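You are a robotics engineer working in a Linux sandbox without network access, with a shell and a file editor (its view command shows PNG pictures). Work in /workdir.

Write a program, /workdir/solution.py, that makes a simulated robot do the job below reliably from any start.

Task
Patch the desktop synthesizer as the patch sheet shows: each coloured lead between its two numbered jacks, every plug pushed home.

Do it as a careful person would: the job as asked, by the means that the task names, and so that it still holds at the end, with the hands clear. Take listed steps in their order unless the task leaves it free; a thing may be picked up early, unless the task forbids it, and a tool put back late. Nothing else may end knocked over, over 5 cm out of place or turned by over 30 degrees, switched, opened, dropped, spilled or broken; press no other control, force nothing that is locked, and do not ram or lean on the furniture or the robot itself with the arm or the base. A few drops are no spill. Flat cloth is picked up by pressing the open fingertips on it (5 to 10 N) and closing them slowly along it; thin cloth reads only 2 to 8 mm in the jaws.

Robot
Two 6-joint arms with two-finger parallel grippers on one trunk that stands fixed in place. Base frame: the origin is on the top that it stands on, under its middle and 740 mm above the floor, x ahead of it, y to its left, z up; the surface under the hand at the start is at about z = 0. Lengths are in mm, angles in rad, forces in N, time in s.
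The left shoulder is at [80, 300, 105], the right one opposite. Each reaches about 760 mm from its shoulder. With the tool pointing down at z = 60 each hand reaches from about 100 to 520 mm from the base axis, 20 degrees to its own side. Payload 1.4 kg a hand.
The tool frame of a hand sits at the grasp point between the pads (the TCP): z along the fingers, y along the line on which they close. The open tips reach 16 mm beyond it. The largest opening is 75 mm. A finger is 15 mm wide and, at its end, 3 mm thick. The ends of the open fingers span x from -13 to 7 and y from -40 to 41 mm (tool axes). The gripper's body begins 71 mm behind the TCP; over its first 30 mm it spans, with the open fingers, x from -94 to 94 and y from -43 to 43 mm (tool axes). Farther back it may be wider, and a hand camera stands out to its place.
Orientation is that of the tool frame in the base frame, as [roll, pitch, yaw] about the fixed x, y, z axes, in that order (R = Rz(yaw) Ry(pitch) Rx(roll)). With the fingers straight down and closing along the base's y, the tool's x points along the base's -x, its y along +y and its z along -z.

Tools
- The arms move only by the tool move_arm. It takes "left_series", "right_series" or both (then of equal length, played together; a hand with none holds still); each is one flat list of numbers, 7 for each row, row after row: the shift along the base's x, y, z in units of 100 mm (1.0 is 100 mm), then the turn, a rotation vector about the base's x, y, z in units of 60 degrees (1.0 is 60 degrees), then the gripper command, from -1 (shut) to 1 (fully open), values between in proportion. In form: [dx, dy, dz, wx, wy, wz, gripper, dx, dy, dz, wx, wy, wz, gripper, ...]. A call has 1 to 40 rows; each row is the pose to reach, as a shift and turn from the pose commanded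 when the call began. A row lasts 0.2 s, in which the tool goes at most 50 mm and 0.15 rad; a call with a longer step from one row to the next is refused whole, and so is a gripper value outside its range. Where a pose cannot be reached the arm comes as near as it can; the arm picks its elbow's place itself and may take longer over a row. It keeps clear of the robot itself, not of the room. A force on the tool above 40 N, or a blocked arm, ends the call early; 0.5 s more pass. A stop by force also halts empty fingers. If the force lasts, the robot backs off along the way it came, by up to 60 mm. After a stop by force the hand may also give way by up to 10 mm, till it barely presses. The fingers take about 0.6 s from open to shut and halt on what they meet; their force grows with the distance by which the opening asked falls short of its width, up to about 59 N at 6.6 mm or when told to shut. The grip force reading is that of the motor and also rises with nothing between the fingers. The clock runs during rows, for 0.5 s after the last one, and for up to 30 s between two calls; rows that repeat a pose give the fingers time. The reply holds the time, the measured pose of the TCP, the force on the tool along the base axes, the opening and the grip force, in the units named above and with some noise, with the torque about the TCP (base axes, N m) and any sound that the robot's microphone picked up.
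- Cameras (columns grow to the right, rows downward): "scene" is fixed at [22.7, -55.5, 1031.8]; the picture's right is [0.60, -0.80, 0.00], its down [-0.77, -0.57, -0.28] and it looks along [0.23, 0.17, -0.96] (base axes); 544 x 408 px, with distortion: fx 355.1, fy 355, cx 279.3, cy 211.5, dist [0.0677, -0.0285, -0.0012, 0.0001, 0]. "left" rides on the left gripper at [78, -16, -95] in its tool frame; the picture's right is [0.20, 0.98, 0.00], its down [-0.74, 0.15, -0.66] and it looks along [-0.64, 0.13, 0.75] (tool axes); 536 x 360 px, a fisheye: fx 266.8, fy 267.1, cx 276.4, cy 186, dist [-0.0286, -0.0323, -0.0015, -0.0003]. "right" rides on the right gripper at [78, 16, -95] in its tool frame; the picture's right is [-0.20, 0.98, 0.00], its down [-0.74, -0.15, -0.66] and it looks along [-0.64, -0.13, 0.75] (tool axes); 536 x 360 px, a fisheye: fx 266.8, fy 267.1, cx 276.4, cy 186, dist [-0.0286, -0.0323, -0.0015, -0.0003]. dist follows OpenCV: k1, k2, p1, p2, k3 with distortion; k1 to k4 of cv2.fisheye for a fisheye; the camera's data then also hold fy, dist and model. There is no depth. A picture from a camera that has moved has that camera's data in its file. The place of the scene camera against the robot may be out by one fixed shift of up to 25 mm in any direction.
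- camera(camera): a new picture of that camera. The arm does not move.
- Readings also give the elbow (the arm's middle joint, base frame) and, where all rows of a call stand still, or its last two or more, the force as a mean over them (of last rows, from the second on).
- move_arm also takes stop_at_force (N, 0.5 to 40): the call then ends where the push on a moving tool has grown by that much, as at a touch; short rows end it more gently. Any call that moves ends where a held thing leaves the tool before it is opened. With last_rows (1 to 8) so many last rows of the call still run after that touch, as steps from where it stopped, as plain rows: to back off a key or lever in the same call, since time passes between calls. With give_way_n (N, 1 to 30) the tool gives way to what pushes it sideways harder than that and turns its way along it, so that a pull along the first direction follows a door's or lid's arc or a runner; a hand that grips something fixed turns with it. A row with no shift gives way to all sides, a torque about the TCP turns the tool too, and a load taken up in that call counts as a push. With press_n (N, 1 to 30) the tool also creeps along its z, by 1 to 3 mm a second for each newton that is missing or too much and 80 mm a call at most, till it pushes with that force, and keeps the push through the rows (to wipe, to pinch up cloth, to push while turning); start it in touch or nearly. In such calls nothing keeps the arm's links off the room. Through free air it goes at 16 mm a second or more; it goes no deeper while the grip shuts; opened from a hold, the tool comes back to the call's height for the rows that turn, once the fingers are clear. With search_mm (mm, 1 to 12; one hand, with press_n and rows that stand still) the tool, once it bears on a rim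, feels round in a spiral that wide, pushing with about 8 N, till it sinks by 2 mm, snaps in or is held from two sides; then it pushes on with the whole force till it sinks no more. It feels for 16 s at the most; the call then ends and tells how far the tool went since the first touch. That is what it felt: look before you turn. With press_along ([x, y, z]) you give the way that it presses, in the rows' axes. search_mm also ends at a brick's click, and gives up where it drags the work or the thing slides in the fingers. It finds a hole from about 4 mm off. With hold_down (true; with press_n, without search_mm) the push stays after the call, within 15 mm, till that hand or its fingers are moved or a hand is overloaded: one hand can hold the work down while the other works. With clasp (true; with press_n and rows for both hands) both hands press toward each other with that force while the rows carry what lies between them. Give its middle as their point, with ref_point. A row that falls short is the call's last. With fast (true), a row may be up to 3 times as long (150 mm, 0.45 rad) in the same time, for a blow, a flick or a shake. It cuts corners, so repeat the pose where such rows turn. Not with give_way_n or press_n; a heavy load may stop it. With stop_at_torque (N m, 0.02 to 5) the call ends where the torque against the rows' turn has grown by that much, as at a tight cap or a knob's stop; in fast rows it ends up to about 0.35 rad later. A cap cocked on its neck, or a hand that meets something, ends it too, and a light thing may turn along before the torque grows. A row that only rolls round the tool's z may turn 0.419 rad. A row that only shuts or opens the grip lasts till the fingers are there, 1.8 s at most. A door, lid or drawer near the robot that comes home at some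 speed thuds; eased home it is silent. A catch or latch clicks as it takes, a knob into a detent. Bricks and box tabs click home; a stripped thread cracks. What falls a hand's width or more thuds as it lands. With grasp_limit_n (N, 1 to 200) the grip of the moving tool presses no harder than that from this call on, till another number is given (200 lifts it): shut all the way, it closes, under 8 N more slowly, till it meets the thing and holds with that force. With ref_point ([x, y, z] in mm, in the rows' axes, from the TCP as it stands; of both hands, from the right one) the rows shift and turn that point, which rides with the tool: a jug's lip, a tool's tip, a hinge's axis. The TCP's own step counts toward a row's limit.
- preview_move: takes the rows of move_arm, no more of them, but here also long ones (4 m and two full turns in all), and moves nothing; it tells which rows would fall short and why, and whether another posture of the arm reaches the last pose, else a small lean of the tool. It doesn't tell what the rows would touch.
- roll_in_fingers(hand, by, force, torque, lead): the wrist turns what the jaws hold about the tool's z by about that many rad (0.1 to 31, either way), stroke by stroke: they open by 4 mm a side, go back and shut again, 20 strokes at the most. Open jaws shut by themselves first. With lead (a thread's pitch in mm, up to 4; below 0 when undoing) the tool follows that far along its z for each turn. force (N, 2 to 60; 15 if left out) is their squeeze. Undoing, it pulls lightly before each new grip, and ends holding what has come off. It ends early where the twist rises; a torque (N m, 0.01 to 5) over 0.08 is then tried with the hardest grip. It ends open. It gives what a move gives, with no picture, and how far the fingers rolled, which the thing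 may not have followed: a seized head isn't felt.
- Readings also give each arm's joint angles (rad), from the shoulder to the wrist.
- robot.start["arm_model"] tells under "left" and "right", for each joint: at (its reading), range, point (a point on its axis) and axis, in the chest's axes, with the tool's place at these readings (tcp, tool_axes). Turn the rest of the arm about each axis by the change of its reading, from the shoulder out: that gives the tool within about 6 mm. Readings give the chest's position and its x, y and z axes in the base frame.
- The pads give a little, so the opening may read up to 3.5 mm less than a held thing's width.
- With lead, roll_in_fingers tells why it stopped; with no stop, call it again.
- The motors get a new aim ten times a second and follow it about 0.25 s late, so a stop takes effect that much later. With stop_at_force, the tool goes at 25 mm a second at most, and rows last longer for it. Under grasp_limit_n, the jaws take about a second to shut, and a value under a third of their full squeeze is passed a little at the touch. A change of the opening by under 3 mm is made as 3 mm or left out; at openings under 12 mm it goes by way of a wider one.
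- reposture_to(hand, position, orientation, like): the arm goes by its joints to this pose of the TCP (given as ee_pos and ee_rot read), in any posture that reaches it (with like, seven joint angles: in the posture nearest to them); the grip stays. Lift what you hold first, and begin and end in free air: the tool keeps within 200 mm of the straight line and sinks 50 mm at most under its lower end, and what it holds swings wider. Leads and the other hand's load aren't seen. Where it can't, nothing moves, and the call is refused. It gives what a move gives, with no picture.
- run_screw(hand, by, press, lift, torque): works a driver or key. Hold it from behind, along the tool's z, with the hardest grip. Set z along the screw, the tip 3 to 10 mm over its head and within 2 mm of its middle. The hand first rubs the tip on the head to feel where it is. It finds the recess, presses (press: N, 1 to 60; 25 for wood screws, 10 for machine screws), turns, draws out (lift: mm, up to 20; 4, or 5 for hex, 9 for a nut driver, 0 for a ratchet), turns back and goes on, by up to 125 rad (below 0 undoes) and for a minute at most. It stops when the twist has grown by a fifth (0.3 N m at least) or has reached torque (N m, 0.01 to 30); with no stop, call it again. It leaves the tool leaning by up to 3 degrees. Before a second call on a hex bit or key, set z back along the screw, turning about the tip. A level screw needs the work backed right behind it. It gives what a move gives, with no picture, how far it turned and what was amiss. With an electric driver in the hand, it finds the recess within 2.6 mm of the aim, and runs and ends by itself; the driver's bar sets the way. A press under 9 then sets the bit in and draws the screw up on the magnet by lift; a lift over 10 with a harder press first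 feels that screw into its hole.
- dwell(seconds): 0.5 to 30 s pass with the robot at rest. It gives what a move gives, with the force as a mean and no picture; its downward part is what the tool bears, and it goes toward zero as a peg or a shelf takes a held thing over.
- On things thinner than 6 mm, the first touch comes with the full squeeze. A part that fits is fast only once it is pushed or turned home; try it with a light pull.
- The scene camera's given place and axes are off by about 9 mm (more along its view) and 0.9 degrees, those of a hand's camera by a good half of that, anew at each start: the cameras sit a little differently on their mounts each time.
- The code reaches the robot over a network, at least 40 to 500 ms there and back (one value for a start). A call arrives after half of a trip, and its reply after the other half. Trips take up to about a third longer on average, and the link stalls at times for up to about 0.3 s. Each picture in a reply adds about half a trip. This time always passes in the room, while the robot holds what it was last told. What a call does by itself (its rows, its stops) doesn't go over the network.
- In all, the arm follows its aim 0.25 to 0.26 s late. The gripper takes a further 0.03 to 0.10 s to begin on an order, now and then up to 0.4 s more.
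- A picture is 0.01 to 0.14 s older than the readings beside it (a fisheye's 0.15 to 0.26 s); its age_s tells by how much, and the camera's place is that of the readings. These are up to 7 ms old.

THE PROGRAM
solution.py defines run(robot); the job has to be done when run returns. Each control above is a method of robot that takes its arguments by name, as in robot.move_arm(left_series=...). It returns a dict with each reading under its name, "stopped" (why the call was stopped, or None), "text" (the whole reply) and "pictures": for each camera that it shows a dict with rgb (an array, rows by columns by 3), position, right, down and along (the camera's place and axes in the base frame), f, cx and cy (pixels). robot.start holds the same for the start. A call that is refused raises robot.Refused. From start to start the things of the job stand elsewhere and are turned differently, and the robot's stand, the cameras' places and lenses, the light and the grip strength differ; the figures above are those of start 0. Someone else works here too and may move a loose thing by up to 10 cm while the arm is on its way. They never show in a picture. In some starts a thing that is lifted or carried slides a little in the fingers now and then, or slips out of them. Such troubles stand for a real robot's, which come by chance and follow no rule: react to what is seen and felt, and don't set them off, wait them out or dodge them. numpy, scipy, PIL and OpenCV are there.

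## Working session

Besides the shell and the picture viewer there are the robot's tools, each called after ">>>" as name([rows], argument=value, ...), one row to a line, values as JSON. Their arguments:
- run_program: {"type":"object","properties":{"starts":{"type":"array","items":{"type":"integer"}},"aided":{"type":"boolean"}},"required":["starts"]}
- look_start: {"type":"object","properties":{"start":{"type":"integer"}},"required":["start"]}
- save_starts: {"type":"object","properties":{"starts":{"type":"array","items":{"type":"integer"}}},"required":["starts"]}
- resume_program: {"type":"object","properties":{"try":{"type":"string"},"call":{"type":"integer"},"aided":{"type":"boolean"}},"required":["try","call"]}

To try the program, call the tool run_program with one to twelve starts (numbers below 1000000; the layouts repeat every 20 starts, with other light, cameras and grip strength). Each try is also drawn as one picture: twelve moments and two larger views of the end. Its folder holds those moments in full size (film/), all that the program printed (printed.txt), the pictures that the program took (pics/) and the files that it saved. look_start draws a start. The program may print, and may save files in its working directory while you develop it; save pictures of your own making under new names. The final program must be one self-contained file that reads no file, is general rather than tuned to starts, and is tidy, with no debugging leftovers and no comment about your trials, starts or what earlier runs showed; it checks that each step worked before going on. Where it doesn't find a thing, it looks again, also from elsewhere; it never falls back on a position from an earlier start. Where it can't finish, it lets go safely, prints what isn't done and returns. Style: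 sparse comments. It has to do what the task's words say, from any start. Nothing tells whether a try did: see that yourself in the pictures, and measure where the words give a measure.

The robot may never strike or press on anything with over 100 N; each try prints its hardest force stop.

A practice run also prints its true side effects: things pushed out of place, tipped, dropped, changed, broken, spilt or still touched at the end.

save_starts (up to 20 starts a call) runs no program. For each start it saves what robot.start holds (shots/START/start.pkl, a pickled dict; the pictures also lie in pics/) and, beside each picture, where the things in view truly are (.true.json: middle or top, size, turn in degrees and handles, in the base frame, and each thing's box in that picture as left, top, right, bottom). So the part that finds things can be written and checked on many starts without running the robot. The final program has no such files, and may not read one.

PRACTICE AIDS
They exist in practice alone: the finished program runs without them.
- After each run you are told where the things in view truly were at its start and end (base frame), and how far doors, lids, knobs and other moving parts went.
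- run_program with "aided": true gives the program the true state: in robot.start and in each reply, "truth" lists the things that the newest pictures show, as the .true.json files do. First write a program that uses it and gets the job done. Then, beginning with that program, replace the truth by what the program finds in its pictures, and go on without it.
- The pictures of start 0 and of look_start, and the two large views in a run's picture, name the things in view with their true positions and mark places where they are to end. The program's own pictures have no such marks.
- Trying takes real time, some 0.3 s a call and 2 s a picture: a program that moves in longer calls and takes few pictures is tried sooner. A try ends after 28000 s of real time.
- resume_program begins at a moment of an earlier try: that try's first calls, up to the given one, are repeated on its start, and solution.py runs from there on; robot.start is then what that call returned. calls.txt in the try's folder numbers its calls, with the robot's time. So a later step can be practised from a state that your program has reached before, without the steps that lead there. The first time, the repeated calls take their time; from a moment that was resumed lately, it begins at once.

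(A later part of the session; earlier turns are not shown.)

```bash
cd /workdir && sed -n '421,$p' p3_job.py
```

```text
    def line_up(self, arm, ball, panel, target):
        """Trim the wrist till lowering the shoulder alone would land the tip on the target."""
        trims = np.eye(6)[3:5] * 0.01
        for _ in range(7):
            landing = self.touchdown(arm, arm.q, ball, panel)[1]
            miss = (target - landing)[:2]
            if np.linalg.norm(miss) < 0.6:
                break
            effects = np.array([(self.touchdown(arm, arm.q + trim, ball, panel)[1] - landing)[:2] for trim in trims])
            goal = arm.q + np.clip(np.linalg.solve(effects.T, miss), -10, 10) @ trims
            arm.follow([goal], hold=0, free=False)
            short = (goal - arm.q)[3:5]
            arm.strain[3:5] = np.clip(arm.strain[3:5] + 0.6 * short, -4 * DEG, 4 * DEG)
        dbg.log('   miss', miss, _, np.degrees(arm.strain[3:5]))  #D

    def present(self, arm, load, jack):
        """Carry the plug to the jack and look at it against the blank panel beside it.  Returns the panel's pose."""
        for _ in range(3):
            slant = load.slant
            if not 10 * DEG < slant < 95 * DEG or load.reach < 8 or load.grip[2] > 15 or abs(load.grip[0]) > 8:
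                break
            yaw, tilt, _ = self.stance(arm, jack, load.ball, slant)
            rotation, shell = pointing(yaw, tilt), np.vstack([hand_shell(arm, 14), load.plug.at(np.arange(-45, 30, 7))])
            sight, inward = unit(rotation @ (arm.mount[:3, 3] - load.ball)), -np.sign(JACKS[jack][1])
            poses = [placed(rotation, load.ball, into(arm.panel, JACKS[jack] + [0, side * 19, 0]) + 16 * sight / sight[2])
                     for side in (inward, -inward)]
            show = max(poses, key=lambda pose: min(self.room(arm, into(shifted(pose, -14 * UP), shell), 70), 8))
            if over_panel(out_of(arm.panel, arm.pose[:3, 3])) and np.linalg.norm(arm.pose[:3, 3] - show[:3, 3]) < 70:
                arm.go(arm.raised(show, 15), show, straight=True, pace=20)
            else:
                lift = 95 if self.home else 70
                arm.go(arm.raised(arm.pose, max(lift + 55 - arm.pose[2, 3], 10)), arm.raised(show, lift), show)
            view = arm.look('show')
            load.see(view)
            panel = self.locate(arm, view, least=2)
            if panel is None:
                self.relocate(arm)
            elif abs(load.slant - slant) < 12 * DEG:
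                return panel
        raise Setback('the plug could not be brought to the jack')

    def gauge(self, arm, load, panel):
        """Touch the panel with the tip to learn just where in the hand it is.  Returns the panel's pose."""
        for beyond in (13, 22):
            self.lower(arm, load.ball, panel, beyond)
            if out_of(panel, into(arm.pose, load.ball))[2] > PIN_RADIUS + 5 - beyond:
                break
        view, panel = self.sight(arm, panel, 'gauge')
        eye, ball = out_of(panel, [view.eye, into(arm.pose, load.ball)])
        dbg.log('   gauge', ball, beyond); dbg.mark(view, [into(arm.pose, load.ball)], (255, 0, 0))  #D
        load.touched((eye[2] - 2.6) / unit(eye - ball)[2])
        if load.slant > 84 * DEG:
            raise Setback('the plug sits too crosswise in the fingers')
        return panel

    def land(self, arm, load, jack, yaw, tilt, panel):
        """Set the pin's end into the jack's mouth.  Returns the panel's pose."""
        ahead, aside = level(yaw), level(yaw + 90 * DEG)
        target = 0.5 * ahead @ panel[:3, :3]
        for trial in range(5):
            hover = placed(pointing(yaw, tilt), load.ball, into(panel, JACKS[jack] + 10 * UP))
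            height = out_of(panel, into(arm.pose, load.ball))[2]
            arm.go(shifted(arm.pose, (14 - height) * UP), shifted(hover, 5 * UP), hover, straight=True, pace=12, free=False)
            view, panel = self.sight(arm, panel, 'hover')
            load.see(view)
            self.line_up(arm, load.ball, panel, JACKS[jack] + target)
            shoulder = self.lower(arm, load.ball, panel, 8)
            dbg.log('   touch', out_of(panel, into(arm.pose, load.ball)) - JACKS[jack], arm.force)  #D
            # Rubbing to and fro drops the tip from the rim into the mouth.
            rubs = [(0, 0)] + [(2.3, 0)] * 2 + [(-2.3, 0)] * 2 + [(2.3, 1)] * 2 + [(-2.3, 1.5)] * 2 + [(0, 2), (0, 2.5)]
            ball = into(arm.pose, load.ball)
            arm.follow([arm.q + 1.5 * shoulder] * len(rubs), free=False,
                       loads=[(ball, side * aside - back * ahead - 3.5 * UP) for side, back in rubs])
            view, panel = self.sight(arm, panel, 'land')
            eye, ball = out_of(panel, [view.eye, into(arm.pose, load.ball)]) - JACKS[jack]
            sight = unit(ball - eye)
            miss = np.linalg.norm(np.cross(eye + 1.3 * UP, sight))
            dbg.log('landed', load.colour, jack, ball, 'across', eye - (eye @ sight) * sight, float(miss)); dbg.mark(view, [into(panel, JACKS[jack]), into(arm.pose, load.ball)], (255, 0, 0))  #D
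            if miss < 1.8 + 0.1 * trial and ball[2] < 1.0 + 0.4 * trial:
                return panel
            distance = (eye[2] - 2.6) / -sight[2]
            if np.linalg.norm((eye + distance * sight)[:2]) > 4.5 and (miss > 3 or ball[2] > 1):
                load.touched(distance)
            target = np.clip(target - 0.5 * ball * [1, 1, 0], -4, 4)
        raise Setback("the pin did not find the jack's mouth")

    def swing_upright(self, arm, grip, jack, goal, lead, panel):
        """With the tip in the jack's mouth, let the plug turn in a light grip while the hand turns to `goal`."""
        hole, normal, start = into(panel, JACKS[jack]), panel[:3, 2], arm.pose
        lever = into(start, grip) - hole
        arm.grip(0, rows=1, grasp_limit_n=self.LIGHT_GRIP)
        path, loads = [arm.q], []
        for part in np.linspace(0.1, 1, 10):
            way = unit((1 - part) * unit(lever) + part * normal)
            point = hole + np.linalg.norm(lever) * way
            rotation = turn(part * turn_vector(goal @ start[:3, :3].T)) @ start[:3, :3]
            path.append(arm.nearest(placed(rotation, grip, point), path[-1]))
            loads.append((point, lead - np.interp(part, [0.4, 1], [5.5, 3.2]) * way))
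        arm.strain /= 2
        arm.follow(path[1:], free=False, loads=loads)

    def sink(self, arm, grip, colour, jack, lead, panel):
        """Steer the lightly held plug upright till it drops into the jack.

        Returns how proud it stands (None if it has come out) and the panel's pose.
        """
        yaw, tilt, stalls = heading(arm.pose[:3, 1]) - 90 * DEG, np.arccos(-arm.pose[2, 2]), 0
        ahead, aside = level(yaw), level(yaw + 90 * DEG)
        for step in range(7):
            view, panel = self.sight(arm, panel, 'arc')
            proud = standing_height(view, panel, jack, colour)
            hole, normal = into(panel, JACKS[jack]), panel[:3, 2]
            height = (into(arm.pose, grip) - hole) @ normal
            astray = into(arm.pose, grip) - hole - height * normal
            dbg.log('   arc', np.array([astray @ ahead, astray @ aside, height]), 'proud', proud, 'lead', float(lead @ ahead))  #D
            if proud is None or arm.width < 10 or abs(astray @ ahead - 2) > 22 or proud < height - 31:
                return None, panel
            stalls += proud < 26
            if proud < SUNK or step == 6 or stalls > 3:
                break
            eye = out_of(panel, view.eye) - JACKS[jack]
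            lean = min(1.5 * (proud - 23.5) * np.hypot(*eye[:2]) / (eye[2] - proud), 20)
            # Tilting the hand along eases the turn that the plug has to make in the fingers.
            tilt = min(tilt + 0.7 * max(lean, 0) * DEG, 44 * DEG)
            if astray @ ahead < -6:
                lean = astray @ ahead + 2
            lead = lead - 0.09 * lean * ahead - 0.15 * (astray @ aside) * aside
            lead = lead * min(1, 2.6 / np.linalg.norm(lead))
            drop, press = (4, 4) if proud < 26 else (1, 3)
            point = hole + (height - drop) * normal
            arm.follow([arm.nearest(placed(upright(panel, yaw, tilt), grip, point), arm.q)] * 3, free=False,
                       loads=[(point, lead + shake * aside - press * normal) for shake in (1, -1, 0)])
        return proud, panel

    def push(self, arm, grip, jack, panel, forces):
        """Grip firmly and push down the jack's axis, harder and harder, till the plug snaps home."""
        hole, normal = into(panel, JACKS[jack]), panel[:3, 2]
        excess = np.arccos(-arm.pose[2, 2]) - dbg.pushtilt() * DEG
        if excess > 3 * DEG and len(forces) > 3:
            pad, start = into(arm.pose, grip), arm.pose[:3, :3]
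            path = [arm.nearest(placed(turn(part * excess * start[:, 1]) @ start, grip, pad), arm.q) for part in (0.4, 0.8, 1)]
            arm.follow(path, free=False, hold=0, loads=[(pad, -2 * normal)] * 3)
        arm.grip(0, rows=1, grasp_limit_n=30)
        rotation = arm.pose[:3, :3]
        for force in forces:
            if arm.snapped or arm.width < 10 or arm.force[2] > 31:
                break
            pad = out_of(panel, into(arm.pose, grip)) - JACKS[jack]
            astray = pad * [1, 1, 0] * max(0, 1 - 5 / np.hypot(*pad[:2]))
            point = into(panel, JACKS[jack] + astray + max(pad[2] - 7, 8) * UP)
            wiggle = [3 * UP, 0 * UP, 0 * UP] if force < 20 else [2.5 * level(way * DEG) for way in (0, 90, 180, 270)] + [0 * UP]
            if not arm.follow([arm.nearest(placed(rotation, grip, point), arm.q)] * len(wiggle), free=False, hold=0,
                              loads=[(point, extra - force * normal) for extra in wiggle]):
                break
            dbg.log('   push', force, into(arm.pose, grip) - hole, arm.force)  #D
        arm.command([arm.q + arm.sag] * 2)

    def drive_home(self, arm, grip, colour, jack, lead, panel):
        """Bring a lightly held plug from the jack's mouth home.  Returns how proud it stands, or None."""
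        arm.snapped = False
        for _ in range(3):
            proud, panel = self.sink(arm, grip, colour, jack, lead, panel)
            if proud is None or proud > 27:
                return proud
            # A hard push would wedge a pin that is not yet in line with the bore.
            self.push(arm, grip, jack, panel, (7, 13, 18, 23, 28) if proud < SUNK else (7, 13, 17))
            if arm.snapped:
                return 0
            arm.grip(0, rows=1, grasp_limit_n=self.LIGHT_GRIP)
        return max(proud, 3)

    def insert(self, arm, load, jack):
        """Returns how proud the plug stands in the jack, or None."""
        panel = self.gauge(arm, load, self.present(arm, load, jack))
        yaw, first, last = self.stance(arm, jack, load.ball, load.slant)
        panel = self.land(arm, load, jack, yaw, first, panel)
        self.swing_upright(arm, load.grip, jack, upright(panel, yaw, last), -level(yaw), panel)
        return self.drive_home(arm, load.grip, load.colour, jack, -level(yaw), panel)

    def press_again(self, arm, colour, jack):
        """Take a standing plug afresh near its top and push it.  Returns how proud it stands, or None."""
        yaw, _, tilt = self.stance(arm, jack, slanted(31 * DEG, 20).at(PIN), 31 * DEG)
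        goal = pointing(yaw, tilt)
        above = placed(goal, PAD, into(arm.panel, JACKS[jack] + 62 * UP) - 22 * level(yaw))
        arm.opening = self.OPENING
        arm.rise(170)
        arm.go(arm.raised(shifted(above, -45 * level(yaw)), 65), above, pace=25)
        view = arm.look('proud')
        panel = self.locate(arm, view, least=2)
        if panel is None:
            self.relocate(arm)
            raise Setback('the synthesizer has moved')
        proud = standing_height(view, panel, jack, colour)
        if proud is None or proud < 3:
            return proud
        barrel = JACKS[jack] + (min(proud, 23) + 22) * UP
        arm.go(placed(goal, PAD, into(panel, barrel) + 1.8 * max(proud - 23, 0) * level(yaw)), straight=True, pace=12)
        arm.grip(0, rows=4, grasp_limit_n=self.LIGHT_GRIP)
        if 10 < arm.width < 16:
            self.load = Load(arm, colour, slanted(tilt, 22))
        return self.drive_home(arm, PAD, colour, jack, -0.3 * level(yaw), panel)

    def draw_out(self, arm):
        """Lift a plug that would not go in.  Returns whether it came along in the fingers."""
        arm.grip(0, rows=1, grasp_limit_n=200)
        start = arm.pose
        arm.move(shifted(start, 35 * UP), straight=True, pace=12, free=False)
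        if arm.pose[2, 3] < start[2, 3] + 15 or arm.width < 10:
            arm.command([arm.q + arm.sag] * 2)
            return False
        self.load = Load(arm, self.load.colour, slanted(np.arccos(-start[2, 2]) + 5 * DEG, self.load.reach - 2))
        return True

    def retreat(self, arm):
        back = -unit(arm.pose[:3, 0] * [-1, -1, 0])
        arm.move(shifted(arm.pose, 30 * UP + 12 * back), arm.raised(shifted(arm.pose, 45 * back), 95),
                 straight=True, pace=25, free=False)

    def connect(self, arm, colour, jack, trial):
        """One try at a jack, from wherever the last one left off."""
        if self.load is None and jack in self.panel.filled:
            proud = self.press_again(arm, colour, jack)
        else:
            if self.load is None:
                self.pick(arm, colour, (20, 17, 23)[trial % 3])
            proud = self.insert(arm, self.load, jack)
        if self.load and arm.width > 10 and (proud is None or proud > SUNK) and self.draw_out(arm):
            self.panel.filled.pop(jack, None)
            dbg.say('SETBACK', colour, jack, 'the plug was drawn out')  #D
            return
        # A plug that the fingers slid off may well stand in the jack; the next try will look.
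        if proud is None and jack in self.panel.filled:
            del self.panel.filled[jack]
        else:
            self.panel.filled[jack] = colour
        if proud is not None and proud < 3:
            self.home.add(jack)
        self.load = None
        arm.grip(self.OPENING, grasp_limit_n=200)
        arm.look('let')  #D
        self.retreat(arm)
        dbg.log('IN', colour, jack, jack in self.home)  #D

    def persist(self, arm, colour, jack):
        self.phantoms = []
        dbg.JACK = jack  #D
        for trial in range(6):
            if dbg.over(): raise Setback('cap')  #D
            try:
                self.connect(arm, colour, jack, trial)
            except Missing:
                dbg.say('SETBACK', colour, jack, 'its plug was not found'); dbg.scene(self.robot, 'setback')  #D
                break
            except Exception as why:
                dbg.trace(why, Setback); dbg.say('SETBACK', colour, jack, why); dbg.scene(self.robot, 'setback')  #D
                self.let_go(arm)
            if jack in self.home:
                break
        if self.load is not None:
            self.let_go(arm)

    def inspect(self, arm):
        """Strike off the jacks on this side that are seen to be empty after all."""
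        point = into(arm.panel, [FRONT - 10, arm.outward * 80, 125])
        goal = frame(pointing(0.3 * arm.bearing(point), 12 * DEG), point)
        if arm.solve(goal) is not None and arm.move(goal):
            view = arm.look('inspect')
            panel = self.locate(arm, view)
            for jack, colour in list(self.panel.filled.items()) if panel is not None else []:
                ring = self.panel.match(self.panel.flat(view, panel)[0], JACKS[jack], self.panel.ring)
                dbg.log('   inspect', jack, colour, float(ring), standing_height(view, panel, jack, colour))  #D
                if ring > 0.85 and standing_height(view, panel, jack, colour) is None:
                    del self.panel.filled[jack]
                    self.home.discard(jack)
        self.park(arm)

    def missing(self):
        return [(colour, jack) for colour, jacks in self.patch.items() for jack in jacks if jack not in self.home]

    def work(self):
        for arm in self.arms:
            arm.move(aimed(np.array([275, arm.outward * 320, 20]), 0, 10 * DEG, 150))
        for arm in self.arms:
            if not any(self.survey(arm) for _ in range(3)):
                raise Setback('the views of the panel do not agree')
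            self.read_patch(arm)
            self.park(arm)
        if self.patch is None:
            raise Setback('the patch sheet could not be read')
        leads = self.sort_leads()
        for sweep in range(SWEEPS):
            for arm, colour in leads:
                if sweep == 2:
                    arm = self.arms[arm.outward > 0]
                jacks = [jack for jack in self.patch[colour] if jack not in self.home]
                for jack in sorted(jacks, key=lambda jack: -arm.outward * JACKS[jack][1]):
                    self.persist(arm, colour, jack)
                if jacks:
                    self.park(arm)
                    dbg.scene(self.robot, colour)  #D
            for arm in self.arms:
                self.inspect(arm)
            if not self.missing():
                break


SWEEPS = 1


def run(robot):
    dbg.begin(robot)  #D
    patcher = Patcher(robot)
    try:
        patcher.work()
    except (Setback, robot.Refused) as why:
        print('Not done:', why)
    if patcher.patch:
        for colour, jack in patcher.missing():
            print(f'Not done: the {colour} lead is not home in jack {jack}')
```

```bash
cd /workdir && cat p2_vision.py
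```

```text
class View:
    """A fisheye picture and the pose of the camera that took it."""

    def __init__(self, picture, q, pose, white):
        self.rgb, self.q, self.pose = (picture['rgb'] / white).astype(np.float32), q, pose
        self.focal = np.array([picture['f'], picture['fy']])
        self.centre = np.array([picture['cx'], picture['cy']])
        self.dist = np.array(picture['dist'])

    @property
    def eye(self):
        return self.pose[:3, 3]

    def placed(self, pose):
        view = copy.copy(self)
        view.pose = pose
        return view

    def project(self, points, pose=None):
        local = out_of(self.pose if pose is None else pose, points)
        radius = np.hypot(local[..., 0], local[..., 1]) + 1e-9
        angle = np.minimum(np.arctan2(radius, local[..., 2]), 1.3)
        square, k = angle ** 2, self.dist
        bent = angle * (1 + square * (k[0] + square * (k[1] + square * (k[2] + square * k[3]))))
        return local[..., :2] * (bent / radius)[..., None] * self.focal + self.centre

    def sees(self, points):
        pixels, size = self.project(points), np.array(self.rgb.shape[1::-1])
        return (np.linalg.norm(pixels - self.centre, axis=-1) < 256) & np.all((pixels > 1) & (pixels < size - 2), -1)

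    def colours(self, points, kind=cv2.INTER_LINEAR):
        pixels = self.project(points).astype(np.float32)
        table = pixels.reshape(-1, pixels.shape[-2], 2)
        return cv2.remap(self.rgb, table, None, kind, borderMode=cv2.BORDER_REPLICATE).reshape(*pixels.shape[:-1], 3)


def grid(xs, ys, z=0.0):
    return np.stack([*np.meshgrid(xs, ys, indexing='ij'), np.full((len(xs), len(ys)), z)], -1)


def peak(scores):
    """Place of the highest score, to a fraction of a cell, and that score (0 if it lies on the border)."""
    i, j = np.unravel_index(np.argmax(scores), scores.shape)
    if not (0 < i < scores.shape[0] - 1 and 0 < j < scores.shape[1] - 1):
        return np.array([i, j], float), 0.0
    near = np.array([scores[i - 1:i + 2, j], scores[i, j - 1:j + 2]])
    curve = np.minimum(near[:, 0] - 2 * near[:, 1] + near[:, 2], -1e-6)
    return np.array([i, j]) + 0.5 * (near[:, 0] - near[:, 2]) / curve, scores[i, j]


def ring_patch(step):
    """A jack seen from above: a dark hole in a grey ring."""
    fine = np.arange(-11, 11.01, step / 4)
    radius = np.hypot(*np.meshgrid(fine, fine))
    patch = np.where(radius < 3.6, 0.12, np.where(radius < 8.8, 0.5, 1.0)).astype(np.float32)
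    return cv2.GaussianBlur(patch, (0, 0), 3.0 / step)[::4, ::4].copy()


class Panel:
    """Finds the synthesizer's panel by its jacks and by the numbers printed in front of them."""

    STEP = 0.5
    XS, YS = np.arange(-85, 62, STEP), np.arange(-185, 185.1, STEP)

    def __init__(self):
        self.ring, self.filled = ring_patch(self.STEP), {}
        self.marks = [(place, self.ring) for place in JACKS.values()]

    def flat(self, view, pose):
        points = into(pose, grid(self.XS, self.YS))
        return view.colours(points, cv2.INTER_CUBIC).mean(-1), view.sees(points)

    def window(self, image, place, half):
        i, j = int(round((place[0] - self.XS[0]) / self.STEP)), int(round((place[1] - self.YS[0]) / self.STEP))
        return image[i - half:i + half + 1, j - half:j + half + 1]

    def sightings(self, view, pose, reach):
        """Indices of the marks seen within `reach` of their places, and their pixels."""
        image, seen = self.flat(view, pose)
        found, pixels, cells = [], [], int(reach / self.STEP)
        for index, (place, patch) in enumerate(self.marks):
            half = len(patch) // 2
            if index + 1 in self.filled or not self.window(seen, place, half - 3).all():
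                continue
            at, score = peak(cv2.matchTemplate(self.window(image, place, half + cells), patch, cv2.TM_CCOEFF_NORMED))
            if score > 0.72:
                found.append(index)
                pixels.append(view.project(into(pose, place + np.r_[(at - cells) * self.STEP, 0])))
        return np.array(found, int), np.array(pixels).reshape(-1, 2)

    def match(self, image, place, patch):
        return cv2.matchTemplate(self.window(image, place, len(patch) // 2 + 2), patch, cv2.TM_CCOEFF_NORMED).max()

    def numbers_agree(self, view, pose):
        """How many more of the numbers in view stand in their own place than in another's."""
        (image, seen), numbers, votes = self.flat(view, pose), self.marks[len(JACKS):], 0
        for index, (place, _) in enumerate(numbers):
            scores = [self.match(image, place, patch) for _, patch in numbers]
            if max(scores) > 0.78 and self.window(seen, place, 16).all():
                votes += int(np.argmax(scores) == index) - int(max(scores) > max(scores[index] + 0.1, 0.85))
        return votes

    def places(self, indices):
        return np.array([self.marks[index][0] for index in indices]).reshape(-1, 3)

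    def track(self, view, pose, slack=1.0, least=4):
        """The panel's pose as this view shows it, with the marks and pixels that bear it out, or None."""
        spread = slack * np.array([6, 6, 2.5, 0.8 * DEG, 0.8 * DEG, 1.5 * DEG])
        change, pivot = np.zeros(6), frame(np.eye(3), [0, out_of(pose, view.eye + 130 * view.pose[:3, 2])[1], 0])
        pivot[1, 3] = np.clip(pivot[1, 3], -CHEEK, CHEEK)

        def changed(six):
            return pose @ pivot @ nudge(six) @ np.linalg.inv(pivot)

        for reach in (min(12 * slack, 12), 4):
            found, pixels = self.sightings(view, changed(change), reach)
            if len(found) < least:
                return None
            places = self.places(found)

            def errors(six):
                return np.r_[(view.project(into(changed(six), places)) - pixels).ravel() / 0.5, six / spread / 2]

            for loss in ('soft_l1', 'cauchy'):
                change = least_squares(errors, change, loss=loss, x_scale=spread).x
        good = np.linalg.norm(errors(change)[:-6].reshape(-1, 2), axis=1) < 3
        dbg.mark(view, pixels[good], pix=True); dbg.mark(view, pixels[~good], (255, 0, 0), pix=True)  #D
        dbg.log('   track', good.sum(), len(good), change[:3], np.degrees(change[3:]), float(np.median(abs(errors(change)[:-6])) / 2), 'agree', self.numbers_agree(view, changed(change)))  #D
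        if good.sum() < least or self.numbers_agree(view, changed(change)) < 0:
            return None
        return changed(change), found[good], pixels[good]

    def search(self, view, near=None):
        """Like `track`, but looks all over the desk, or within half a column of the pose `near`."""
        points = grid(np.arange(120.0, 520), np.arange(-400.0, 400), PANEL_HEIGHT)
        image, seen, maps = view.colours(points).mean(-1), view.sees(points), []
        for _, patch in self.marks:
            scores = np.pad(cv2.matchTemplate(image, patch[::2, ::2].copy(), cv2.TM_CCOEFF_NORMED), len(patch) // 4)
            maps.append(cv2.dilate(np.clip(scores - 0.55, 0, 0.25) * seen, np.ones((7, 7))))
        allowed = 1 if near is None else np.linalg.norm((points - near[:3, 3])[..., :2], axis=-1) < 24
        best, pose, result = 0, None, None
        for yaw in np.arange(-20, 21, 2) * DEG if near is None else heading(near[:3, 0]) + np.arange(-6, 7, 2) * DEG:
            for scale in (0.92, 0.96, 1.0, 1.04, 1.08):
                places = np.rint(scale * self.places(range(len(maps))) @ turn([0, 0, yaw]).T).astype(int)
                total = allowed * sum(np.roll(scores, (-x, -y), (0, 1)) for scores, (x, y, _) in zip(maps, places))
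                if total.max() > best:
                    best, middle = total.max(), points.reshape(-1, 3)[np.argmax(total)]
                    pose = frame(turn([0, 0, yaw]), view.eye + (middle - view.eye) / scale)
        for _ in range(2):
            if pose is not None:
                result = self.track(view, pose, slack=4)
                pose = result and result[0]
        return result

    def learn(self, views, poses):
        """Take the printed numbers as further marks, from views of the empty panel."""
        images = []
        for view, pose in zip(views, poses):
            image, seen = self.flat(view, pose)
            paper = cv2.blur(cv2.dilate(image, np.ones((25, 25))), (41, 41))
            distance = np.linalg.norm(into(pose, grid(self.XS, self.YS)) - view.eye, axis=-1)
            images.append((image / (paper + 1), seen * ((view.eye[2] - pose[2, 3]) / distance ** 2) ** 4))
        for place in JACKS.values():
            place = place - [19, 0, 0]
            cuts = [(self.window(weight, place, 20).min(), self.window(image, place, 20)) for image, weight in images]
            cuts = [cut for weight, cut in sorted(cuts, key=lambda pair: -pair[0])[:3] if weight > 0]
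            if cuts:
                self.marks.append((place, np.median(cuts, axis=0).astype(np.float32)))


def fingertip_pixels(views, mount):
    """Where the ends of the open fingers show in the picture; they are what stays dark in all views."""
    image = np.max([view.rgb.mean(-1) for view in views], axis=0)
    pixels = []
    for tip in FINGERTIPS:
        middle, behind = views[0].project([tip, tip - [0, 0, 15]], mount)
        fine = np.arange(-32, 32, 0.25)
        table = (middle + np.stack(np.meshgrid(fine, fine), -1)).astype(np.float32)
        cut = cv2.remap(image, table, None, cv2.INTER_CUBIC)
        dark, bright = np.percentile(cut, [4, 55])
        labels, _ = ndimage.label(cut < (dark + bright) / 2)
        finger = table[labels == 1 + np.argmax(np.bincount(labels[labels > 0] - 1, minlength=1))]
        if bright < dark + 25 or not len(finger):
            return None
        reach = finger @ unit(middle - behind)
        pixels.append(finger[reach > reach.max() - 2].mean(0))
    return np.array(pixels)


def calibrate(arm, views, sightings, guess, mount, tips=None):
    """Fit the arm's joint offsets, its camera's mount and the panel's pose to views of the panel."""
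    spread = np.r_[np.full(6, 2 * DEG), np.full(3, 4.0), np.full(3, 0.5 * DEG), 100, 100, 1, 20 * DEG]

    def unpack(x):
        panel = frame(turn([0, 0, x[15]]), [guess[0, 3] + x[12], guess[1, 3] + x[13], PANEL_HEIGHT + x[14]])
        return x[:6], mount @ nudge(x[6:12]), panel

    def errors(x):
        offsets, seat, panel = unpack(x)
        misses = [view.project(into(panel, places), arm.chain.pose(view.q + offsets) @ seat) - pixels
                  for view, (places, pixels) in zip(views, sightings)]
        if tips is not None:
            misses += [views[0].project(FINGERTIPS, seat) - tips] * 6
        return np.r_[np.concatenate(misses).ravel() / 1.5, x / spread]

    fit = least_squares(errors, np.zeros(16), loss='soft_l1', x_scale=spread)
    dbg.log('calib', arm.side, len(views), 'off', np.degrees(fit.x[:6]), 'mount', fit.x[6:9], np.degrees(fit.x[9:12]), 'panel', unpack(fit.x)[2][:3, 3], float(np.degrees(fit.x[15])), 'med px', float(1.5 * np.median(abs(fit.fun[:-16]))))  #D
    arm.offsets, arm.mount, arm.panel = unpack(fit.x)
    for view in views:
        view.pose = arm.pose_at(view.q) @ arm.mount
    return 1.5 * np.median(np.abs(fit.fun[:-16]))


def likeness(rgb, colour):
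    """How well colours match the named one, from 0 to 1."""
    top, span = rgb.max(-1), np.ptp(rgb, axis=-1)
    saturation = span / (top + 8)
    if colour == 'white':
        return np.clip((0.3 - saturation) / 0.12, 0, 1) * np.clip((top - 50) / 40, 0, 1)
    red, green, blue = np.moveaxis(rgb, -1, 0)
    hue = np.arctan2(np.sqrt(3) * (green - blue), 2 * red - green - blue) / DEG
    warm = colour in ('red', 'orange', 'yellow')
    middle, width = HUES[colour]
    off = (np.abs((hue - middle + 180) % 360 - 180) - width) / (9 if warm else 22)
    return np.clip(1 - off, 0, 1) * np.clip((saturation - (0.47 if warm else 0.25)) / 0.15, 0, 1)


def read_sheet(view, panel):
    """The patch drawn on the sheet that leans behind the synthesizer, as {colour: jacks}, or None."""
    plane = panel @ frame(turn([0, -70 * DEG, 0]), [BACK + 106, 0, -45])
    points = into(plane, grid(np.arange(20.0, 330), np.arange(-300.0, 300)))
    image = view.colours(points, cv2.INTER_CUBIC)
    radius = np.hypot(*np.meshgrid(np.arange(-10, 11), np.arange(-10, 11)))
    dots = [cv2.GaussianBlur(1 - np.float32(dark), (0, 0), 1.2) for dark in (radius < 7.5, abs(radius - 6.5) < 1)]
    scores = np.pad(np.max([cv2.matchTemplate(image.min(-1), dot, cv2.TM_CCOEFF_NORMED) for dot in dots], 0), 10)
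    scores *= view.sees(points)
    wide, layout, best = ndimage.maximum_filter(np.clip(scores, 0, 0.75), 5), np.array(list(JACKS.values())), 0
    for lean in np.arange(-4, 5, 2) * DEG:
        for across in np.arange(0.76, 1.05, 0.02):
            for along in across * np.array([0.9, 1.0, 1.1]):
                places = np.rint((layout * [along, across, 0]) @ turn([0, 0, lean]).T).astype(int)[:, :2]
                total = sum(np.roll(wide, (-x, -y), (0, 1)) for x, y in places)[45:-45, 175:-175]
                if total.max() > best:
                    best, cells = total.max(), places + np.unravel_index(np.argmax(total), total.shape) + [45, 175]
    patch = {}
    for jack, (i, j) in zip(JACKS, cells):
        (di, dj), score = peak(scores[i - 6:i + 7, j - 6:j + 7])
        i, j = int(round(i - 6 + di)), int(round(j - 6 + dj))
        fill = image[i - 2:i + 3, j - 2:j + 3].mean((0, 1))
        paper = np.percentile(image[i - 16:i + 17, j - 16:j + 17], 80, axis=(0, 1))
        fill = 200 * fill / paper
        names = {colour: likeness(fill, colour) for colour in HUES} | {'white': fill.min() > 165}
        dbg.mark(view, points[i, j]); dbg.log('   dot', jack, float(score), fill, max(names, key=names.get), float(max(names.values())))  #D
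        if score < 0.45:
            return None
        if max(names.values()) > 0.3:
            patch.setdefault(max(names, key=names.get), []).append(jack)
    return patch if patch and all(len(jacks) == 2 for jacks in patch.values()) else None


class Plug:
    """A plug's pose: the middle of the barrel's front face and the direction of the pin."""

    def __init__(self, front, axis, score=0.0):
        self.front, self.axis, self.score = np.asarray(front, float), np.asarray(axis, float), score

    @property
    def middle(self):
        return self.at(-BARREL / 2)

    def at(self, distance):
        return self.front + np.multiply.outer(distance, self.axis)

    def moved(self, pose):
        return Plug(into(pose, self.front), pose[:3, :3] @ self.axis, self.score)


def outline_pieces(flanks):
    """Stretches of a plug's outline: weight, places along the axis, radius, angles round it, end it belongs to."""
    ones = np.ones(4)
    pieces = [(1.0, -BARREL * ones, BARREL_RADIUS, np.linspace(50, 130, 4) * DEG, -1),
              (1.0, PIN * ones, 2.2, np.linspace(50, 130, 4) * DEG, 1)]
    for side in (0, np.pi):
        pieces += [(1.0, np.linspace(-11, -1.5, 4), BARREL_RADIUS, side * ones, 0),
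                   (0.8, 0 * ones, BARREL_RADIUS, np.abs(side - np.linspace(25, 55, 4) * DEG), 1),
                   (0.5, np.linspace(7, 16, 4), PIN_RADIUS, side * ones, 0),
                   (0.5, np.linspace(18, 27, 4), PIN_RADIUS, side * ones, 0)]
        if flanks:
            pieces += [(1.0, np.linspace(-30, -15, 4), BARREL_RADIUS, side * ones, 0)]
    return [np.array(column) for column in zip(*pieces)]


LYING, HELD = outline_pieces(True), outline_pieces(False)


def plug_evidence(view, fronts, axes, colour, outline, blur):
    """For each pose, how sharply the picture shows a plug there, and how much of one (0 to 1)."""
    weights, along, radii, angles, ends = outline
    fronts, axes, ends = fronts[:, None], axes[:, None], ends[:, None, None]
    ray = fronts - view.eye
    across = unit(np.cross(axes, ray))
    spine = fronts[:, None] + along[..., None] * axes[:, None]
    facing = np.sign(np.sum((spine - view.eye) * axes[:, None], -1, keepdims=True))
    bulge = -facing * ends * np.cross(across, axes)[:, None]
    radial = np.cos(angles)[..., None] * across[:, None] + np.sin(angles)[..., None] * bulge
    points = spine + radii[:, None, None] * radial
    step = np.where(ends == 0, radial, 1.3 * ends * axes[:, None])
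    step = step * blur / view.focal[0] * np.linalg.norm(ray, axis=-1)[:, None, None]
    contrast = np.linalg.norm((view.colours(points - step) - view.colours(points + step)).mean(2), axis=-1)
    spots = fronts + np.array([-3, -6, -9, -12] if outline is HELD else [-4, -12, -20, -28])[:, None] * axes
    paint = view.colours(np.concatenate([spots + 4 * across, spots - 4 * across], 1))
    sleeve = view.colours(fronts - (BARREL + np.array([4.0, 5.5, 7.0]))[:, None] * axes).max(-1).min(1)
    pin = likeness(view.colours(fronts + np.linspace(8, 26, 4)[:, None] * axes), colour).mean(1)
    bright = paint.max(-1).mean(1) + 20
    marks = likeness(paint, colour).mean(1)
    if outline is not HELD:
        marks *= 0.3 + 0.7 * np.clip(1.6 - 2.6 * sleeve / bright, 0, 1)
    if outline is LYING and colour != 'white':
        marks *= 1 - 0.7 * pin
    if len(fronts) == 1: dbg.mark(view, points, (0, 255, 0))  #D
    sharpness = np.log1p(contrast / 12) @ weights / weights.sum()
    whole = np.clip(contrast / (0.2 * bright[:, None]), 0, 1) @ weights / weights.sum()
    return sharpness * (0.6 + 0.4 * marks), whole ** 2 * marks


def plug_scores(views, fronts, axes, colour, outline, blur):
    sharpness, trust = np.mean([plug_evidence(view, fronts, axes, colour, outline, blur) for view in views], 0)
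    return sharpness + trust, trust


def rested(eye, middles, axes, floor):
    """The middles of barrels, moved along their lines of sight till the plugs rest on the height `floor`."""
    on_tip = PIN_RADIUS - (BARREL / 2 + PIN - PIN_RADIUS) * axes[:, 2]
    heights = floor + np.maximum(on_tip, BARREL_RADIUS + BARREL / 2 * np.abs(axes[:, 2]))
    return eye + (middles - eye) * ((heights - eye[2]) / (middles[:, 2] - eye[2]))[:, None]


def fit_plug(views, guess, sideways, spread, colour, outline=LYING, floor=None):
    """The plug pose near `guess` that the views show best, resting on the height `floor` if that is given.

    `spread` is the doubt in it: along the axis, along `sideways`, across both, then in turns about those two.
    """
    sideways = unit(sideways - (sideways @ guess.axis) * guess.axis)
    basis = np.array([guess.axis, sideways, np.cross(guess.axis, sideways)])
    random, mean, scatter = np.random.default_rng(0), np.zeros(5), np.eye(5)

    def judge(samples, blur):
        changes = samples * spread
        axes = unit(guess.axis + np.tan(changes[:, 3:4] * DEG) * -basis[2] + np.tan(changes[:, 4:5] * DEG) * basis[1])
        middles = guess.middle + changes[:, :3] @ basis
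        if floor is not None:
            middles = rested(views[0].eye, middles, axes, floor + changes[:, 2] / 3)
        fronts = middles + BARREL / 2 * axes
        return fronts, axes, *plug_scores(views, fronts, axes, colour, outline, blur)

    for count, blur in ((900, 3.5), (400, 3), (300, 2.5), (250, 2), (200, 1.6), (200, 1.3), (200, 1.2), (200, 1.2)):
        samples = random.multivariate_normal(mean, scatter, count).clip(-3.5, 3.5)
        merit = judge(samples, blur)[2] - 0.012 * np.sum(samples ** 2, 1)
        elite = samples[np.argsort(-merit)[:25]]
        mean, scatter = elite[:12].mean(0), 1.5 * np.cov(elite.T) + 0.1 * scatter
    fronts, axes, _, trust = judge(mean[None], 1.5)
    return Plug(fronts[0], axes[0], trust[0])


def spot_plugs(view, colour, floor):
    """Plugs of this colour that seem to lie about, best first.

    `floor` gives the height at which lines of sight through some points end, or NaN where they are of no use.
    """
    middle = np.r_[(view.eye + 90 * view.pose[:3, 2])[:2], 15]
    steps = np.arange(-260.0, 260)
    points = middle + grid(steps, steps)
    heights = floor(points)
    image = view.colours(points)
    mask = (likeness(image, colour) > 0.5) & view.sees(points) & np.isfinite(heights)
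    if colour == 'white':
        grey = cv2.blur(image.mean(-1), (3, 3))
        mask &= grey > 1.25 * cv2.morphologyEx(grey, cv2.MORPH_OPEN, np.ones((25, 25)))
    radius = cv2.distanceTransform(cv2.morphologyEx(np.uint8(mask), cv2.MORPH_CLOSE, np.ones((5, 5))), cv2.DIST_L2, 5)
    spots = (radius > 4) & (radius < 15) & (radius > ndimage.maximum_filter(radius, 9) - 0.3)
    centres = []
    for index in np.argsort(np.abs(radius[spots] - 8)):
        point = points[spots][index]
        if len(centres) < 20 and all(np.linalg.norm(point - other) > 11 for other, _ in centres):
            centres.append((point, heights[spots][index]))
    yaws, dips, shifts = (part.ravel() for part in np.meshgrid(
        np.arange(0, 360, 10) * DEG, [0, 0.25, 0.7], [-9, -4.5, 0, 4.5, 9]))
    axes = unit(np.stack([np.cos(yaws), np.sin(yaws), -dips], -1))
    roughs = []
    for point, height in centres:
        fronts = rested(view.eye, point[None], axes, height) + (BARREL / 2 + shifts)[:, None] * axes
        scores = plug_scores([view], fronts, axes, colour, LYING, 3.5)[0] - 0.3 * dips
        roughs.append((Plug(fronts[scores.argmax()], axes[scores.argmax()], scores.max()), height))
    plugs = []
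    for rough, height in sorted(roughs, key=lambda pair: -pair[0].score):
        if len(plugs) < 4 and all(np.linalg.norm(view.project(rough.middle) - view.project(plug.middle)) > 14
                                  for plug in plugs):
            plugs.append(fit_plug([view], rough, np.cross(UP, rough.axis), [3, 3, 6, 6, 6], colour, floor=height))
    return sorted(plugs, key=lambda plug: -plug.score)


def common_axis(sightings):
    """The direction that best fits a plug as seen from several eyes; each sees little of a lean towards itself."""
    total = np.zeros((3, 3))
    for eye, plug in sightings:
        across = unit(np.cross(plug.middle - eye, plug.axis))
        along = np.cross(across, plug.axis)
        total += np.outer(across, across) + np.outer(along, along) / 100
    axis = np.linalg.eigh(total)[1][:, 0]
    return axis * np.sign(axis @ plug.axis)


def standing_height(view, panel, jack, colour):
    """How far proud a plug of this colour seems to stand in the jack, or None.  Leaning away adds to that."""
    hole, normal = into(panel, JACKS[jack]), panel[:3, 2]
    across = unit(np.cross(normal, hole - view.eye))
    front, steps = np.cross(normal, across), np.arange(-18, 56, 0.5)
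    sides = np.array([-4, -2, 0, 2, 4.0])[:, None]
    starts, best, height = np.arange(24, len(steps) - 24), 0.55, None
    for lean in np.arange(-12, 13, 2) * DEG:
        spine = hole + steps[:, None, None] * (normal + lean * across)
        if colour == 'white':
            # The barrel hardly shows against the panel, but the black sleeve on top of it does.
            spine = spine + BARREL * (normal + lean * across)
            light = np.log(view.colours(spine + sides / 2 * across + 4 * front).max(-1).mean(1) + 4)
            scores = [(np.percentile(light[i - 22:i - 2], 20) - light[i + 2:i + 10].max()) / 1.8 for i in starts]
        else:
            paint = likeness(view.colours(spine + sides * across + np.sqrt(BARREL_RADIUS ** 2 - sides ** 2) * front), colour)
            scores = [paint[i:i + 12].mean() - paint[i - 8:i].mean() for i in starts]
        if max(scores) > best:
            best, height = max(scores), steps[starts[np.argmax(scores)]]
    dbg.log('   standing', height, float(best))  #D
    return height


def paper_tint(views, panel):
    """The colour cast of a camera, from the panel's face."""
    points = into(panel, grid(np.arange(-55.0, 50, 2), np.arange(-165.0, 165, 2)))
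    colours = np.concatenate([view.colours(points)[view.sees(points)] for view in views])
    colours = colours[(colours.max(1) < 250) & (colours.max(1) > 0.6 * np.median(colours.max(1)))]
    return np.median(colours / colours.mean(1, keepdims=True), axis=0)
```

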